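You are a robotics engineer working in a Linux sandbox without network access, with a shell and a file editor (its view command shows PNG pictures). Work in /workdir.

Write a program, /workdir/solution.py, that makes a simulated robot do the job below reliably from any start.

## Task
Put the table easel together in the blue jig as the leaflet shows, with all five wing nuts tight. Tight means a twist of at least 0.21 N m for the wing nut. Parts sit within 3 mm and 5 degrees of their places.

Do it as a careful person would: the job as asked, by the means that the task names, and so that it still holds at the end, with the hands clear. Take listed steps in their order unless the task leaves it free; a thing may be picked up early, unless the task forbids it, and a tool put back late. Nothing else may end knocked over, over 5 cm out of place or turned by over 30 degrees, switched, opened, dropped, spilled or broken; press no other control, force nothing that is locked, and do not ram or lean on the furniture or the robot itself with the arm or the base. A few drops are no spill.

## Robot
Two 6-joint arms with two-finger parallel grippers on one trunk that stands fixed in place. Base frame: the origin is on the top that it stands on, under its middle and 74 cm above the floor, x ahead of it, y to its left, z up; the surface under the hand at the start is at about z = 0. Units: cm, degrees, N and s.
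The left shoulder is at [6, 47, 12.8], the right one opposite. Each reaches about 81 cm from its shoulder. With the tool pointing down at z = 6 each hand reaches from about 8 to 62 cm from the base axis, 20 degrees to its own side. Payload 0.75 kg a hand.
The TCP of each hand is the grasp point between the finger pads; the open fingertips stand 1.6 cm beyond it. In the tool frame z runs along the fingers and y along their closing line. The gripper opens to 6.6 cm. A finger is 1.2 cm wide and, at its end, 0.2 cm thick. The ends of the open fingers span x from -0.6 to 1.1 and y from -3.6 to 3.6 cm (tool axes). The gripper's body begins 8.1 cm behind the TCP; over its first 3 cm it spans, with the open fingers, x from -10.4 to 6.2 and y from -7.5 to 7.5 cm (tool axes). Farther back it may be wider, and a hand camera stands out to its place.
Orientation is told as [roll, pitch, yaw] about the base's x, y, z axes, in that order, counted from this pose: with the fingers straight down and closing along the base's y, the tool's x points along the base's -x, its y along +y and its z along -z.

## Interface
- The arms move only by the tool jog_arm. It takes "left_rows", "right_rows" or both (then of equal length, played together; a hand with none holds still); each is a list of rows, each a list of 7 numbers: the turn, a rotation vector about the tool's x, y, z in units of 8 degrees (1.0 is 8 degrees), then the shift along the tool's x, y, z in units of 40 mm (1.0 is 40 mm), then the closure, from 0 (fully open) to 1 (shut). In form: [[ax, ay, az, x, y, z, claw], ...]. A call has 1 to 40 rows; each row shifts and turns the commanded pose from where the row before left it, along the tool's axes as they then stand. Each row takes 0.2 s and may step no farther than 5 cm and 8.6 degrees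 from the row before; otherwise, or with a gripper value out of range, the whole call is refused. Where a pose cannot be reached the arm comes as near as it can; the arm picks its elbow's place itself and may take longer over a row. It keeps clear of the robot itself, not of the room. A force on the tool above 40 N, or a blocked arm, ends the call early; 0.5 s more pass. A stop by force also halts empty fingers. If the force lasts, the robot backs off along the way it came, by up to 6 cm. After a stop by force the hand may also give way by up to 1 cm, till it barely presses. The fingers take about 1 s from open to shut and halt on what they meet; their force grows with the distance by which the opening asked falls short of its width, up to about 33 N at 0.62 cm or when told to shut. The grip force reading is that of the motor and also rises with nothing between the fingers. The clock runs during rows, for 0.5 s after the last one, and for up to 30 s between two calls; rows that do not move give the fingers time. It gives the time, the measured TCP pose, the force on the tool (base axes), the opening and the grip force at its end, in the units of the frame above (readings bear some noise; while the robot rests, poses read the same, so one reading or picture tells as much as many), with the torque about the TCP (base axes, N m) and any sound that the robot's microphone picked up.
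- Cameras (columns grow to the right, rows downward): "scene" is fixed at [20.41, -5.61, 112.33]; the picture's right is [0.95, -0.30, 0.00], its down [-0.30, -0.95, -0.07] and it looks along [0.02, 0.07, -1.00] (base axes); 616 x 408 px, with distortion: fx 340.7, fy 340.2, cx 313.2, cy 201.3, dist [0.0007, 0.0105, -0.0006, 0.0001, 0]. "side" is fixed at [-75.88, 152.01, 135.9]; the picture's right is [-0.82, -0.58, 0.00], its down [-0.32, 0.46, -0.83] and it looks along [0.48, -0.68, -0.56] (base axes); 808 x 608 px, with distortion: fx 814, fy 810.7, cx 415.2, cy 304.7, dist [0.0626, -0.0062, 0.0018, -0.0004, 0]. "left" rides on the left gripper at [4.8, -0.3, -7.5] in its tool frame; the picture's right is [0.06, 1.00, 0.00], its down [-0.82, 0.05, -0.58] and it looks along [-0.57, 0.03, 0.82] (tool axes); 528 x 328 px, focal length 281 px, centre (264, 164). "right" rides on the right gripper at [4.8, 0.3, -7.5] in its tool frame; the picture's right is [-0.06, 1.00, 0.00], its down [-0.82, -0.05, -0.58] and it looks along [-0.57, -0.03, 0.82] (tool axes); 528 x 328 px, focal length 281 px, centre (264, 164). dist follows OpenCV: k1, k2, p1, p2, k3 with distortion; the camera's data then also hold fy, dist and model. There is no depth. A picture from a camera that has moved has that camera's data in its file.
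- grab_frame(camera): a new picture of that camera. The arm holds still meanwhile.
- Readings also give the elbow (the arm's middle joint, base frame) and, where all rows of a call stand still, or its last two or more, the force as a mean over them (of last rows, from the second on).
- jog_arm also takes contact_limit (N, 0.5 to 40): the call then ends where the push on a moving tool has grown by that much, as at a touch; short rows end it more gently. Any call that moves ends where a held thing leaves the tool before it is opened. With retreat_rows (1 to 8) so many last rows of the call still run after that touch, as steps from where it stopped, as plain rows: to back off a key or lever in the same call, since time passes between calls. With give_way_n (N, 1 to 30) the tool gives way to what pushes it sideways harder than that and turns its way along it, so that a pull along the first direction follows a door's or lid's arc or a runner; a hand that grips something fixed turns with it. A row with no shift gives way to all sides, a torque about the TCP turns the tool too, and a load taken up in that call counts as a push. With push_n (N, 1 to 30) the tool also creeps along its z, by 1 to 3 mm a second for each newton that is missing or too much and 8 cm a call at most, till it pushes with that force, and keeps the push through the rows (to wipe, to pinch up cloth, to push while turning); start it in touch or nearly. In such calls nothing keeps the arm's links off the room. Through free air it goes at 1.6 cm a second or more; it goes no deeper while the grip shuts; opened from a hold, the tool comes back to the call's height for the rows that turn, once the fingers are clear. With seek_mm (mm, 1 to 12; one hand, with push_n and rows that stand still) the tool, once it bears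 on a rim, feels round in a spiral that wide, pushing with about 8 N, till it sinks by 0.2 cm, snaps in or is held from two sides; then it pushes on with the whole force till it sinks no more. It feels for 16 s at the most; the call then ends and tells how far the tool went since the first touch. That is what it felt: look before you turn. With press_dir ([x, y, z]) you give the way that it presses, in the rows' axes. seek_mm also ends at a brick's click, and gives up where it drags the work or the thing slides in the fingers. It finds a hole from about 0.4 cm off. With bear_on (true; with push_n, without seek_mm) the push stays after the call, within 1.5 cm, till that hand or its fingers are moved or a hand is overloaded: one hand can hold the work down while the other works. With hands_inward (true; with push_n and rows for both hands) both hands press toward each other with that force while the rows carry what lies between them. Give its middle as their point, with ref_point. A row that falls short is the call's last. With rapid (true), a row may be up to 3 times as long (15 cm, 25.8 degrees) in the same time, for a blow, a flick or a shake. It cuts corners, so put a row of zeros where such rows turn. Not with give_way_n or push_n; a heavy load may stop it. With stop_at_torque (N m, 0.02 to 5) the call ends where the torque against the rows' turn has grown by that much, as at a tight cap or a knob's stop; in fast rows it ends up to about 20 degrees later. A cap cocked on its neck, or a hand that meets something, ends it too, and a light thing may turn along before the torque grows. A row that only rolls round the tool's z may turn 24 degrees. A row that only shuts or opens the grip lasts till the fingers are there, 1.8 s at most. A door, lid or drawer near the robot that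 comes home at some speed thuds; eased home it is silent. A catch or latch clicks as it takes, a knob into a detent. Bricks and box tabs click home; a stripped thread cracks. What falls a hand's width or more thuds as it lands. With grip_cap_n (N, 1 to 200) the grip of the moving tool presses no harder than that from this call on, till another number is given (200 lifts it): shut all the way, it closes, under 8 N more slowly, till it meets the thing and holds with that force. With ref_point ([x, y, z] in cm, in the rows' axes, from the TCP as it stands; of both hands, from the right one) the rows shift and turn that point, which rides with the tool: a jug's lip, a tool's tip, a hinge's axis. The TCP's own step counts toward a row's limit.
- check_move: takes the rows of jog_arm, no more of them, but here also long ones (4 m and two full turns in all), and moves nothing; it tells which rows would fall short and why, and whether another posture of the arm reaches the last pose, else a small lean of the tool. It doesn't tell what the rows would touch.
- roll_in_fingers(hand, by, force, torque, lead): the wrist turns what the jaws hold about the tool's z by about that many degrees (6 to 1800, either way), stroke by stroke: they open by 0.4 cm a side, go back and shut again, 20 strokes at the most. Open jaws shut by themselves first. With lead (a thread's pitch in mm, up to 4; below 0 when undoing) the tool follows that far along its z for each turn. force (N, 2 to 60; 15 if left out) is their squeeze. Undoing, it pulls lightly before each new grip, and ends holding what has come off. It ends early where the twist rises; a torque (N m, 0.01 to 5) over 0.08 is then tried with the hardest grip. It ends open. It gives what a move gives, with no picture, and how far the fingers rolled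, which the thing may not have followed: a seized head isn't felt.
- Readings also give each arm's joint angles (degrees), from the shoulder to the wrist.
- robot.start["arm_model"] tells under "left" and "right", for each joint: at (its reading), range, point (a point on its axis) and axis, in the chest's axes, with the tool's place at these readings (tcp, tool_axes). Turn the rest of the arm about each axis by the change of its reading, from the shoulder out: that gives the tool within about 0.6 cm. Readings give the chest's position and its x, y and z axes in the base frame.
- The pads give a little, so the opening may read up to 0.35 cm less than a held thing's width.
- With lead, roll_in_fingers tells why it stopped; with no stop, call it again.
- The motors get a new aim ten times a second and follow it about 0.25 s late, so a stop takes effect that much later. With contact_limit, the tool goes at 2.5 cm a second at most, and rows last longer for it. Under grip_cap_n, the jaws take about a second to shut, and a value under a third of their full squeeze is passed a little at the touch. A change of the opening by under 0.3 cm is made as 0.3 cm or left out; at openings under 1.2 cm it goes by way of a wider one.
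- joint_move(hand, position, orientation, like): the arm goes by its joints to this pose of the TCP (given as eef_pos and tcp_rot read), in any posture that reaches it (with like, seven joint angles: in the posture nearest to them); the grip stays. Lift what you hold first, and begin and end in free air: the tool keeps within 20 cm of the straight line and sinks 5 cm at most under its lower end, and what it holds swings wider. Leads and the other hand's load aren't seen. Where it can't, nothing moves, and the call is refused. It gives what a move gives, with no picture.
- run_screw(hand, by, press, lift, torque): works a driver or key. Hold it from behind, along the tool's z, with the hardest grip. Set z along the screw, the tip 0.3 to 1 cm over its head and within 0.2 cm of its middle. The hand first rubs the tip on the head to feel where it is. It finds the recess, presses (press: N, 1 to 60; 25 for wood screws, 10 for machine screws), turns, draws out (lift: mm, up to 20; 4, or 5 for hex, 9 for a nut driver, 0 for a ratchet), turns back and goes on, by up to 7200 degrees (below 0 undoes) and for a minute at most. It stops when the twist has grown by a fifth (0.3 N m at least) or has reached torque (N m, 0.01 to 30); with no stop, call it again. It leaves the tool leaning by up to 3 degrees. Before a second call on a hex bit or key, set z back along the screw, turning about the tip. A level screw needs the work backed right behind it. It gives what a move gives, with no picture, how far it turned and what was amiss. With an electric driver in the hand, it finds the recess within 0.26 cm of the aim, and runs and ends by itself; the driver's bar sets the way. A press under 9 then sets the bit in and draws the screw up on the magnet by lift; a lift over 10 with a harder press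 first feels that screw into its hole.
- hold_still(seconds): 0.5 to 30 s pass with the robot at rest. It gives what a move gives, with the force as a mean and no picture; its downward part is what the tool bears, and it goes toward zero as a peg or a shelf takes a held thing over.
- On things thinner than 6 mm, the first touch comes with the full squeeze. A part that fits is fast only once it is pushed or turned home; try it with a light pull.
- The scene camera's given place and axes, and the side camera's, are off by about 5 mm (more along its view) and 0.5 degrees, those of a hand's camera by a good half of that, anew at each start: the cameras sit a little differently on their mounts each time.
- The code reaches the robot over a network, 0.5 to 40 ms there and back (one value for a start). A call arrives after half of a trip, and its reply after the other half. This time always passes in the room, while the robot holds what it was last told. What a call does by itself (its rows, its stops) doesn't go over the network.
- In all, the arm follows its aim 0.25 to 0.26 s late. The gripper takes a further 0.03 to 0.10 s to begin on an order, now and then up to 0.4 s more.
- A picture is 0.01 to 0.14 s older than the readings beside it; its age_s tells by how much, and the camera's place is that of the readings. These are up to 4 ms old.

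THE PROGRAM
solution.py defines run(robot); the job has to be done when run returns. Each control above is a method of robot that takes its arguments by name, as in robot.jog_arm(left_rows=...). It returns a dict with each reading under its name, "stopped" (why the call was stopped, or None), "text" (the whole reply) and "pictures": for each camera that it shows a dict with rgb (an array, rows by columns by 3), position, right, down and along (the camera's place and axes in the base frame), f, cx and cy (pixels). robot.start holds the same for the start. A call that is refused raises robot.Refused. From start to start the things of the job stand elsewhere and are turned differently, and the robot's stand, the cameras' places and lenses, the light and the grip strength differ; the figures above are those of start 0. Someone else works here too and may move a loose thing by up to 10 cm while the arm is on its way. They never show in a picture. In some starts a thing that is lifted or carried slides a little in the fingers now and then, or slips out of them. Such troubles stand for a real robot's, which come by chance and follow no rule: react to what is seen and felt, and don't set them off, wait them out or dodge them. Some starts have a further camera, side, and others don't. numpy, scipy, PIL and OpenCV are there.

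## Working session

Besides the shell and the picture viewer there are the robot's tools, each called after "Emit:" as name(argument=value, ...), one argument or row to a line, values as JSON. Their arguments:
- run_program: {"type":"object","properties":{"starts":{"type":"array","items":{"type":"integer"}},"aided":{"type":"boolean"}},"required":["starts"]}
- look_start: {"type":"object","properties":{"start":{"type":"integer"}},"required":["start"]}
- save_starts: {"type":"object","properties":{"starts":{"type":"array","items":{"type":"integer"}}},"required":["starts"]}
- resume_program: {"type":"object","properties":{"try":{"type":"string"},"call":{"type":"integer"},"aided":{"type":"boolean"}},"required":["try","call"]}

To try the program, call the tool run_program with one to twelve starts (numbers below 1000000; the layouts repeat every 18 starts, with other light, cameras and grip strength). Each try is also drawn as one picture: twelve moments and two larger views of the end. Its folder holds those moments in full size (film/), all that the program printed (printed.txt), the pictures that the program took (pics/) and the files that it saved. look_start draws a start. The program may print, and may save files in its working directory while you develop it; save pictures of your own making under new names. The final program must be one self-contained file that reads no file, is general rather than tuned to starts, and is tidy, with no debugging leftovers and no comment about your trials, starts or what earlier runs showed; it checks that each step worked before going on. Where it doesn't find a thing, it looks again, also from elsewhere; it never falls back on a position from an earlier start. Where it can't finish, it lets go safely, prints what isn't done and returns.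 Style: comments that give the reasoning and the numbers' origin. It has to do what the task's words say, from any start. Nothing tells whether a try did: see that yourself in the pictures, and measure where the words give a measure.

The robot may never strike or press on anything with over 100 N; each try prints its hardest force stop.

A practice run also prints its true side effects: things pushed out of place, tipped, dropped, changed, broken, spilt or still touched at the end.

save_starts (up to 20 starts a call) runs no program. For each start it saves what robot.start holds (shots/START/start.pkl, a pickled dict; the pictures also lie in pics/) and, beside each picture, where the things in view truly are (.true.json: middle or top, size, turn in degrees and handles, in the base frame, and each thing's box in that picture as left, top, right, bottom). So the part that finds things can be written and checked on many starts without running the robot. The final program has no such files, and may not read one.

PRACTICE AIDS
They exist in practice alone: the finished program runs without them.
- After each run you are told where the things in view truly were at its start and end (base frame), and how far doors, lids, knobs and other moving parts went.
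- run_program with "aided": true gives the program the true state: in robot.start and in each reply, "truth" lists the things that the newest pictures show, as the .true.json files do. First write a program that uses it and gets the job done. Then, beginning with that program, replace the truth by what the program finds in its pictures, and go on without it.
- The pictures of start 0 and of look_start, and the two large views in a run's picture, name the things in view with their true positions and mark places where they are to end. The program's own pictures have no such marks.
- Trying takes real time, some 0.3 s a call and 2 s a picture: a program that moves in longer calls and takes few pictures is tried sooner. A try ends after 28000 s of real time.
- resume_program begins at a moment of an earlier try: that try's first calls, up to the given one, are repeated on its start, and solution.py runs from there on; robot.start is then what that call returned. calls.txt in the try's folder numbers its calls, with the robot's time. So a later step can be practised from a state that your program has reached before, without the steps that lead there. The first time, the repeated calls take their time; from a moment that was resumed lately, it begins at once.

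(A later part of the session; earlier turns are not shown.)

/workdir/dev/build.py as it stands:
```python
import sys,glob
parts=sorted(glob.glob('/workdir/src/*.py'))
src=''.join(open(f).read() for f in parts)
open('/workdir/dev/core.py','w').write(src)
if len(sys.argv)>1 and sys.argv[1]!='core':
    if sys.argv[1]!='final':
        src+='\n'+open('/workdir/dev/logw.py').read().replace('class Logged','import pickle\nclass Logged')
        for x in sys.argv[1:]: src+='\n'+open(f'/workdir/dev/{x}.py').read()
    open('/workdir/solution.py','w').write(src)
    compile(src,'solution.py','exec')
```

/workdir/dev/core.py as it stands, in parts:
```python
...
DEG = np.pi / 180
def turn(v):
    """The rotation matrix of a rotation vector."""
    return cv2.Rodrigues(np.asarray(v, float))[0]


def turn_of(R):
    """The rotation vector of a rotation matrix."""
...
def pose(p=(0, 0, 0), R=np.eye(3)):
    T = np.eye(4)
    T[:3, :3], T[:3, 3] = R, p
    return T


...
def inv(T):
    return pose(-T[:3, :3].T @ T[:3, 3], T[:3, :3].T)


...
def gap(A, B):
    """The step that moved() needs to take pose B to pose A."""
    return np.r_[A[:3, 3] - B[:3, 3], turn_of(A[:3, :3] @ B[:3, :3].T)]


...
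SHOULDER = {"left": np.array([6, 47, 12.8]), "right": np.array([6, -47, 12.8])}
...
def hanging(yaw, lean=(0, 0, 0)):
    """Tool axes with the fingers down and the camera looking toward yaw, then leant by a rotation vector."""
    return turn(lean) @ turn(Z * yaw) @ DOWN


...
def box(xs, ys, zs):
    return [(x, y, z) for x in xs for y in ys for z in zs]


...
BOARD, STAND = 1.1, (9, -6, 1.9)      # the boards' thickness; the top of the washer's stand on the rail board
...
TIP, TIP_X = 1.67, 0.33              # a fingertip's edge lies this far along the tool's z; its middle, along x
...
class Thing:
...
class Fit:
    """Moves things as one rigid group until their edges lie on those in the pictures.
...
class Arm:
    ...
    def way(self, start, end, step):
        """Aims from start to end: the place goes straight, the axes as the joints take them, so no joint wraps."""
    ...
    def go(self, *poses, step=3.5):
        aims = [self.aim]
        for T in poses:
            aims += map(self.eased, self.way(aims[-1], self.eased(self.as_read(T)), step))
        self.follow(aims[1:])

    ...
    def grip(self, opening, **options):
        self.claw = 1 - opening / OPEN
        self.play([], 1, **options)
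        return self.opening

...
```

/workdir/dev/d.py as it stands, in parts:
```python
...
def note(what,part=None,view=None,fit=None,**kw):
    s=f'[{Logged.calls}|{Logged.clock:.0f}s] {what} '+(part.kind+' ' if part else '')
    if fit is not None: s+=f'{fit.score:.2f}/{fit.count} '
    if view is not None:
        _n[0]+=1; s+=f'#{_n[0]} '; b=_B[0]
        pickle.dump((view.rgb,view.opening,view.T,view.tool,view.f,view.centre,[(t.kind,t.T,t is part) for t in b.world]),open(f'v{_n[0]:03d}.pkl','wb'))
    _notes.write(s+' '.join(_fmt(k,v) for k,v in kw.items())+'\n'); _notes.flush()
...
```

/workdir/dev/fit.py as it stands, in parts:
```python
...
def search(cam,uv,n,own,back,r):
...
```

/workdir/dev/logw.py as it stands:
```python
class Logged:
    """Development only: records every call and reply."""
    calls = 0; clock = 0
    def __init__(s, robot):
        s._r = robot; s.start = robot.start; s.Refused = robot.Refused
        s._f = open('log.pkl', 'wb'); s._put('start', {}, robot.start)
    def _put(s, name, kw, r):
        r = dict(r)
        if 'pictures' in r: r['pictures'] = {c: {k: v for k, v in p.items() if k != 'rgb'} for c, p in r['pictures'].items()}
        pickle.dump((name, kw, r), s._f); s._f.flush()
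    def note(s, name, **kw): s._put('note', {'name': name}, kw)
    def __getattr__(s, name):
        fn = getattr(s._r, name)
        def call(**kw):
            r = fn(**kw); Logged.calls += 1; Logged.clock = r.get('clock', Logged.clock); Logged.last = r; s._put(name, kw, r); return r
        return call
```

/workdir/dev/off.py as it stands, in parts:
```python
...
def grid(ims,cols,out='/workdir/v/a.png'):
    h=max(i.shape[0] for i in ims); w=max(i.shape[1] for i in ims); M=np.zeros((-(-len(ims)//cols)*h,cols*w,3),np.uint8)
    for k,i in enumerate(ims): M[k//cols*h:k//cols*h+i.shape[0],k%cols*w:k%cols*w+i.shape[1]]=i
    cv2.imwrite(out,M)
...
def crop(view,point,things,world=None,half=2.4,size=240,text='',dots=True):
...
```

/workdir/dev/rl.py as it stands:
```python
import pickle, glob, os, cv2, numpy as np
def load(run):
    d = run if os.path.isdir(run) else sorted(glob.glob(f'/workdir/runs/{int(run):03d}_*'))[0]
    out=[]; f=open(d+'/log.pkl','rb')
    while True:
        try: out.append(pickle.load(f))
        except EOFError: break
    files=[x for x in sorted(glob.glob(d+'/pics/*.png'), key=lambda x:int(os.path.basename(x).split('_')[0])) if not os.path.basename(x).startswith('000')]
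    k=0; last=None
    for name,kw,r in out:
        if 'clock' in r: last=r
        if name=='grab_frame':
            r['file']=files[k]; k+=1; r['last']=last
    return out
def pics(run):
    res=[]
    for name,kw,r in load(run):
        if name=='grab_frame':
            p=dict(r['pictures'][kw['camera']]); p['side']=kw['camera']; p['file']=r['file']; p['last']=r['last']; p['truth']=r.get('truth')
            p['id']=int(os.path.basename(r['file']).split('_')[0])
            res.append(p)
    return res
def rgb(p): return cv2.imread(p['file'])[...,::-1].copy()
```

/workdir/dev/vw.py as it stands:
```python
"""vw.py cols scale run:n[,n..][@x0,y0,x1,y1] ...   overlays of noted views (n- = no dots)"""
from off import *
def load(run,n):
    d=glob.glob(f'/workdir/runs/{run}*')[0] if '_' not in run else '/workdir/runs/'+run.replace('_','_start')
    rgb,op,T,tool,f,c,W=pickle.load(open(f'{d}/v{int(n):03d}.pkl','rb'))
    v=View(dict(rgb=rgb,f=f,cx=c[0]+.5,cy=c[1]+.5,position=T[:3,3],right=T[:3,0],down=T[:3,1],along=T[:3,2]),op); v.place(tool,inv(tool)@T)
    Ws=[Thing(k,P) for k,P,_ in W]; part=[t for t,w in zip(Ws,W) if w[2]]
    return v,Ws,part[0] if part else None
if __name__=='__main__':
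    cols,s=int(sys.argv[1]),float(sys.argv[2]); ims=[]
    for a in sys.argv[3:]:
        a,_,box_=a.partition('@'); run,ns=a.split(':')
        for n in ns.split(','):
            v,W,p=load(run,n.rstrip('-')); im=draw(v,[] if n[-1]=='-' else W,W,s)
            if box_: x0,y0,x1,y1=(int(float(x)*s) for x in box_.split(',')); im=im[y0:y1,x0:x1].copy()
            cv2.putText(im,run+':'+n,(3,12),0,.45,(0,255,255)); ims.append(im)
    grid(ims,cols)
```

View /workdir/v/a.png

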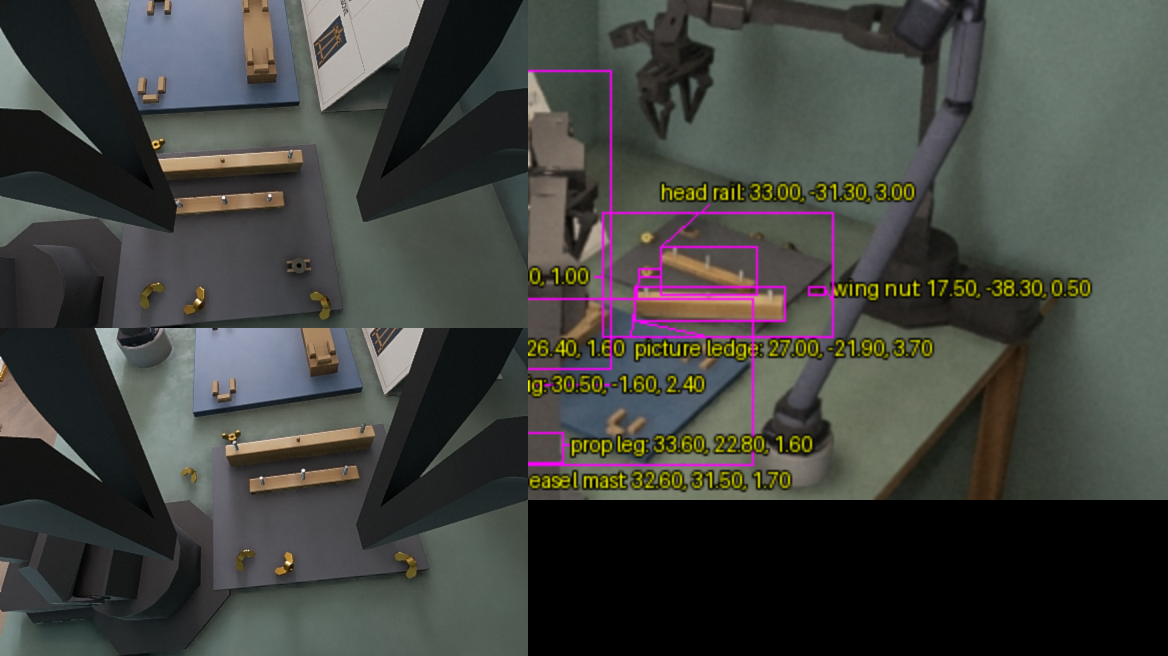

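```bash
cd /workdir && cat > dev/t14.py <<'E'
from off import *
import re
from scipy.optimize import minimize
o=pickle.load(open('/workdir/runs/024_start14/chk.pkl','rb'))
bad=np.array(['body' in t for *_,t in o]); short=np.array([float(re.search(r'short by ([\d.]+) cm',t)[1]) if 'body' in t else 0 for *_,t in o])
Ts=np.array([T for T,*_ in o]); Q=np.array([q for _,q,*_ in o]); S=SHOULDER['right']
U=np.array([turn(Z*q[0])@turn(Y*q[1]) for q in Q])
L=np.linspace
def groups(v):
    return dict(tips=np.array(box((-.6,1.1),(-3.6,3.6),(1.6,))),knuckle=np.array(box((-2.9,2.3),(-v[5],v[5]),(-6,))),
      bar=np.array(box((-v[6],v[6]),L(-7.5,7.5,7),(-8.1,-11))),cam=np.array(box((v[7],),(-2.1,0,2.1),(-8.1,-11))),
      d405=np.array(box((-10.4,-7),(-2.5,0,2.5),(-8.1,v[8]))),wrist=np.array(box((-v[9],v[9]),(-v[9],v[9]),(-14,-17,-20))))
def dists(v):
    out={}
    for k,G in groups(v).items():
        P=np.einsum('nij,kj->nki',Ts[:,:3,:3],G)+Ts[:,None,:3,3]; D=P-S; r=np.hypot(D[...,0],D[...,1]); z=P[...,2]
        out[k+' cone']=np.maximum((r-(v[0]+(v[1]-v[0])*z/8))*.92,z-v[10]).min(1)
        own=np.einsum('nki,nij->nkj',D,U)
        out[k+' col']=np.maximum(r-v[2],z-v[11]).min(1)
        out[k+' arm']=np.maximum(np.maximum(abs(own[...,0]-v[12]*own[...,2]/30)-v[3],abs(own[...,1])-v[4]),-own[...,2]).min(1)
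    return out
v0=np.array([12,9,7,4,5,6.5,3,6.2,-12,3,9,16,3.])
def loss(v):
    d=np.min(list(dists(v).values()),0)
    return np.log1p(np.exp(np.where(bad,d,-d)*3)).sum()+((v-v0)**2).sum()*.05
v=minimize(loss,v0,method='Powell').x; D=dists(v); d=np.min(list(D.values()),0); K=list(D); w=np.argmin(list(D.values()),0)
print(v,'max bad',np.sort(d[bad])[-8:],'min good',np.sort(d[~bad])[:8],'err',((d<0)!=bad).sum())
import collections; print(collections.Counter(K[k] for k in w[bad]))
for (T,q,n,t),dd,s,k in zip(o,d,short,w):
    if (s>0 and dd>.4) or (s==0 and dd<-.5): print(round(dd,1),s,K[k],T[:3,3],q/DEG)
E
python dev/t14.py
```

```text
[ 11.74  10.62   4.93   4.     5.     6.45   2.22   5.84 -12.     3.     8.85  15.99   3.  ] max bad [0.15 0.18 0.19 0.19 0.25 0.54 0.57 0.62] min good [-0.7  -0.68 -0.53 -0.53 -0.48 -0.4  -0.2  -0.18] err 22
Counter({'tips cone': 93, 'knuckle cone': 33, 'cam cone': 6, 'bar cone': 5, 'd405 cone': 4})
0.6 1.0 tips cone [ 19.12 -46.78   7.  ] [-42.25 -30.59  66.21  28.24  71.96 -44.29]
-0.5 0.0 tips cone [ 20.53 -45.02   2.  ] [   9.74   -1.47   52.54   -1.57   67.08 -110.56]
-0.7 0.0 tips cone [ 20.67 -46.95   2.  ] [-1.54 -2.61 53.28  1.39 66.06 93.81]
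0.6 0.6 tips cone [ 13.36 -33.63   7.  ] [ 61.16 -32.54  61.1    0.    61.44  91.95]
-0.7 0.0 d405 cone [ 20.87 -37.39   2.  ] [ 12.87 -14.94  63.1   23.8   48.7  108.69]
0.5 0.4 tips cone [ 18.92 -42.64   7.  ] [ 16.1  -35.1   62.57   1.93  64.43 -26.36]
-0.5 0.0 tips cone [ 12.65 -33.87   2.  ] [ 69.17  -2.12  53.1   -4.85  66.41 -43.51]
```

```bash
cd /workdir && cat > dev/e6.py <<'E'
def main(b,robot):
    import re
    a=b.right; b.room.jig=np.array([25.5,-60])
    a.go(pose((28,-38,18),hanging(20*DEG)))
    def row(A,B):
        s=inv(A)@B; return [*map(float,np.r_[turn_of(s)/DEG/8,s[:3,3]/4,a.claw])]
    for op,yaw,lean in ((0,0,15),(4,0,15),(4,90,15),(4,45,15),(4,90,30),(6.6,90,15)):
      a.grip(op)
      for z in (.1,1.2,5):
        s=f'op{op} yaw{yaw} lean{lean} z{z}:'
        for az in np.array((-20,0,20,45,60,75,90))*DEG:
            u=np.array([np.cos(az),np.sin(az),0]); R=hanging(az+yaw*DEG,np.cross(Z,u)*lean*DEG)
            P=[pose(SHOULDER['right']*(1,1,0)+u*r+Z*z-R@(0,0,TIP),R) for r in (26,18,10)]
            mids=a.way(a.aim,P[0],20)[2::4]+P
            t=robot.check_move(right_rows=[row(A,B) for A,B in zip([a.aim]+mids,mids)])['text']
            m=re.search(r'short by ([\d.]+) cm and ([\d.]+)',t)
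            s+=f' {10+float(m[1]):.1f}'+('' if 'body' in t else '*')+('' if float(m[2])<1 else '!') if m else ' <10'
        note(s)
E
python dev/build.py d e6
```

```text
(no output)
```

Emit:
resume_program(
  try="024_start14",
  call=1,
  aided=true,
)

```text
start 14: the program ran to its end; ended at 11 s after 133 calls; force stops 0; side effects: none; picture: runs/025_start14/film.png
truly, at the start (base frame, cm): picture ledge middle [28.0, -31.1, 3.8], turned 0.0 degrees; head rail middle [28.0, -36.3, 3.0], turned 0.0 degrees; easel leg middle [25.1, 37.4, 1.7], turned -88.0 degrees; easel leg middle [25.4, 31.8, 1.7], turned -88.0 degrees; easel mast middle [25.7, 26.3, 1.7], turned -88.0 degrees; hinged prop middle [35.8, 21.1, 1.5], turned -88.0 degrees; thick washer middle [37.0, -45.1, 2.1], turned -90.0 degrees; wing nut middle [10.1, -31.9, 0.5], turned -41.0 degrees; wing nut middle [18.5, -46.9, 1.6], turned 44.0 degrees; wing nut middle [39.3, -49.7, 1.6], turned -69.0 degrees; wing nut middle [24.1, -48.3, 1.6], turned -128.0 degrees; wing nut middle [17.4, -25.8, 0.9], turned 5.0 degrees; rail board middle [28.0, -39.1, 1.0], turned -90.0 degrees; blue team shirt middle [55.4, 32.1, 3.1], its own corners (two of the hem, then the upper outer ends) [[58.6, 33.2, 0.9], [56.0, 33.9, 0.1], [49.6, 40.7, 0.1], [58.1, 22.1, 0.2]], the middle of its top edge [51.0, 30.4, 0.2], 21% lying open; leg board middle [25.5, 29.0, 0.6], turned -88.0 degrees; prop leg middle [23.7, 20.6, 1.6], turned to 0.0 degrees (shut 0.0, open 30.0)
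truly, at the end (base frame, cm): picture ledge middle [28.0, -31.1, 3.8], turned 0.0 degrees; head rail middle [28.0, -36.3, 3.0], turned 0.0 degrees; easel leg middle [25.1, 37.4, 1.7], turned -88.0 degrees; easel leg middle [25.4, 31.8, 1.7], turned -88.0 degrees; easel mast middle [25.7, 26.3, 1.7], turned -88.0 degrees; hinged prop middle [35.8, 21.1, 1.5], turned -88.0 degrees; thick washer middle [37.0, -45.1, 2.1], turned -90.0 degrees; wing nut middle [10.1, -31.9, 0.5], turned -41.0 degrees; wing nut middle [18.5, -46.9, 1.6], turned 44.0 degrees; wing nut middle [39.3, -49.7, 1.6], turned -69.0 degrees; wing nut middle [24.1, -48.3, 1.6], turned -128.0 degrees; wing nut middle [17.4, -25.8, 0.9], turned 5.0 degrees; rail board middle [28.0, -39.1, 1.0], turned -90.0 degrees; blue team shirt middle [55.4, 32.1, 3.1], its own corners (two of the hem, then the upper outer ends) [[58.6, 33.2, 0.9], [56.0, 33.9, 0.1], [49.6, 40.7, 0.1], [58.1, 22.1, 0.2]], the middle of its top edge [51.0, 30.4, 0.2], 21% lying open; easel jig middle [25.5, -6.6, 2.4], turned -90.0 degrees; leg board middle [25.5, 29.0, 0.6], turned -88.0 degrees
truly, parts that move: prop leg turns from 0 (shut) to 30 (open) degrees: 0 at the start, 0 to 0 on the way, 0 at the end
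```

```bash
cd /workdir && cat runs/025_start14/notes.txt | cut -c1-190
```

```text
[9|4s] op0 yaw0 lean15 z0.1: 12.5 12.0 12.5 12.6 12.3 11.8 12.1 
[16|4s] op0 yaw0 lean15 z1.2: 12.5 12.0 12.5 12.6 12.4 11.8 12.1 
[23|4s] op0 yaw0 lean15 z5: 12.4 11.6 12.4 12.5 12.0 11.3 11.7 
[31|6s] op4 yaw0 lean15 z0.1: 12.4 12.0 12.3 12.2 12.3 11.6 12.0 
[38|6s] op4 yaw0 lean15 z1.2: 12.4 12.0 12.3 12.2 12.3 11.8 12.0 
[45|6s] op4 yaw0 lean15 z5: 12.4 11.9 12.4 12.4 12.3 11.6 12.0 
[53|7s] op4 yaw90 lean15 z0.1: 14.5 13.9 14.5 14.5 14.2 13.6 14.1 
[60|7s] op4 yaw90 lean15 z1.2: 14.5 13.9 14.5 14.5 14.2 13.6 14.2 
[67|7s] op4 yaw90 lean15 z5: 14.2 13.4 14.0 14.1 13.7 13.0 13.7 
[75|8s] op4 yaw45 lean15 z0.1: 14.6 14.1 14.9 14.6 13.8 13.8 14.6 
[82|8s] op4 yaw45 lean15 z1.2: 14.5 14.0 14.7 14.4 13.6 13.8 14.5 
[89|8s] op4 yaw45 lean15 z5: 13.8 13.1 14.0 13.8 13.0 13.0 13.8 
[97|9s] op4 yaw90 lean30 z0.1: 13.2 12.5 13.1 13.2 12.9 12.1 12.7 
[104|9s] op4 yaw90 lean30 z1.2: 13.4 12.7 13.2 13.4 13.0 12.2 12.9 
[111|9s] op4 yaw90 lean30 z5: 13.5 12.8 13.5 13.6 13.2 12.3 13.0 
[119|10s] op6.6 yaw90 lean15 z0.1: 15.7 15.1 15.8 15.8 15.5 14.9 15.4 
[126|10s] op6.6 yaw90 lean15 z1.2: 15.7 15.1 15.8 15.8 15.5 14.9 15.5 
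[133|10s] op6.6 yaw90 lean15 z5: 15.4 14.6 15.3 15.4 15.0 14.2 14.9 
[133|10s] end real=39.26
```

```bash
cd /workdir && cat > dev/t15.py <<'E'
from off import *
from vw import load
import re
ims=[]
for d in sorted(glob.glob('/workdir/runs/022_*')):
    run='022_'+d.split('start')[1]
    ns=[int(re.search(r'#(\d+)',l)[1]) for l in open(d+'/notes.txt') if 'washerview' in l]
    V=[load(run,n) for n in ns]; W=V[0][1]; V=[v[0] for v in V]; bd=[t for t in W if t.kind=='rail board'][0]
    w=Thing('washer',bd.T@pose(STAND)); T0=w.T
    f=Fit([(v,w) for v in V],W+[w],(.4,.4,.1,2,2,.1),(14,10,8,6,4,3,2,2)); print(run,round(f.score,2),f.count,gap(w.T,T0)[:3])
    ims+=[crop(v,w.middle,[w],W+[w],size=180,text=run[4:],dots=k) for k,v in enumerate(V)]
grid(ims,8)
E
python dev/t15.py
```

```text
022_0 0.74 76 [-0.19 -0.39  0.04]
022_1 0.89 76 [-0.22 -0.02 -0.06]
022_14 0.91 76 [ 0.4  -0.16  0.02]
022_15 0.38 76 [ 0.28 -0.29  0.03]
022_17 0.68 76 [0.37 0.04 0.08]
022_4 0.22 76 [-0.06 -0.15  0.01]
022_6 0.14 76 [ 0.1  -0.15  0.  ]
022_8 0.89 76 [ 0.51  0.17 -0.03]
```

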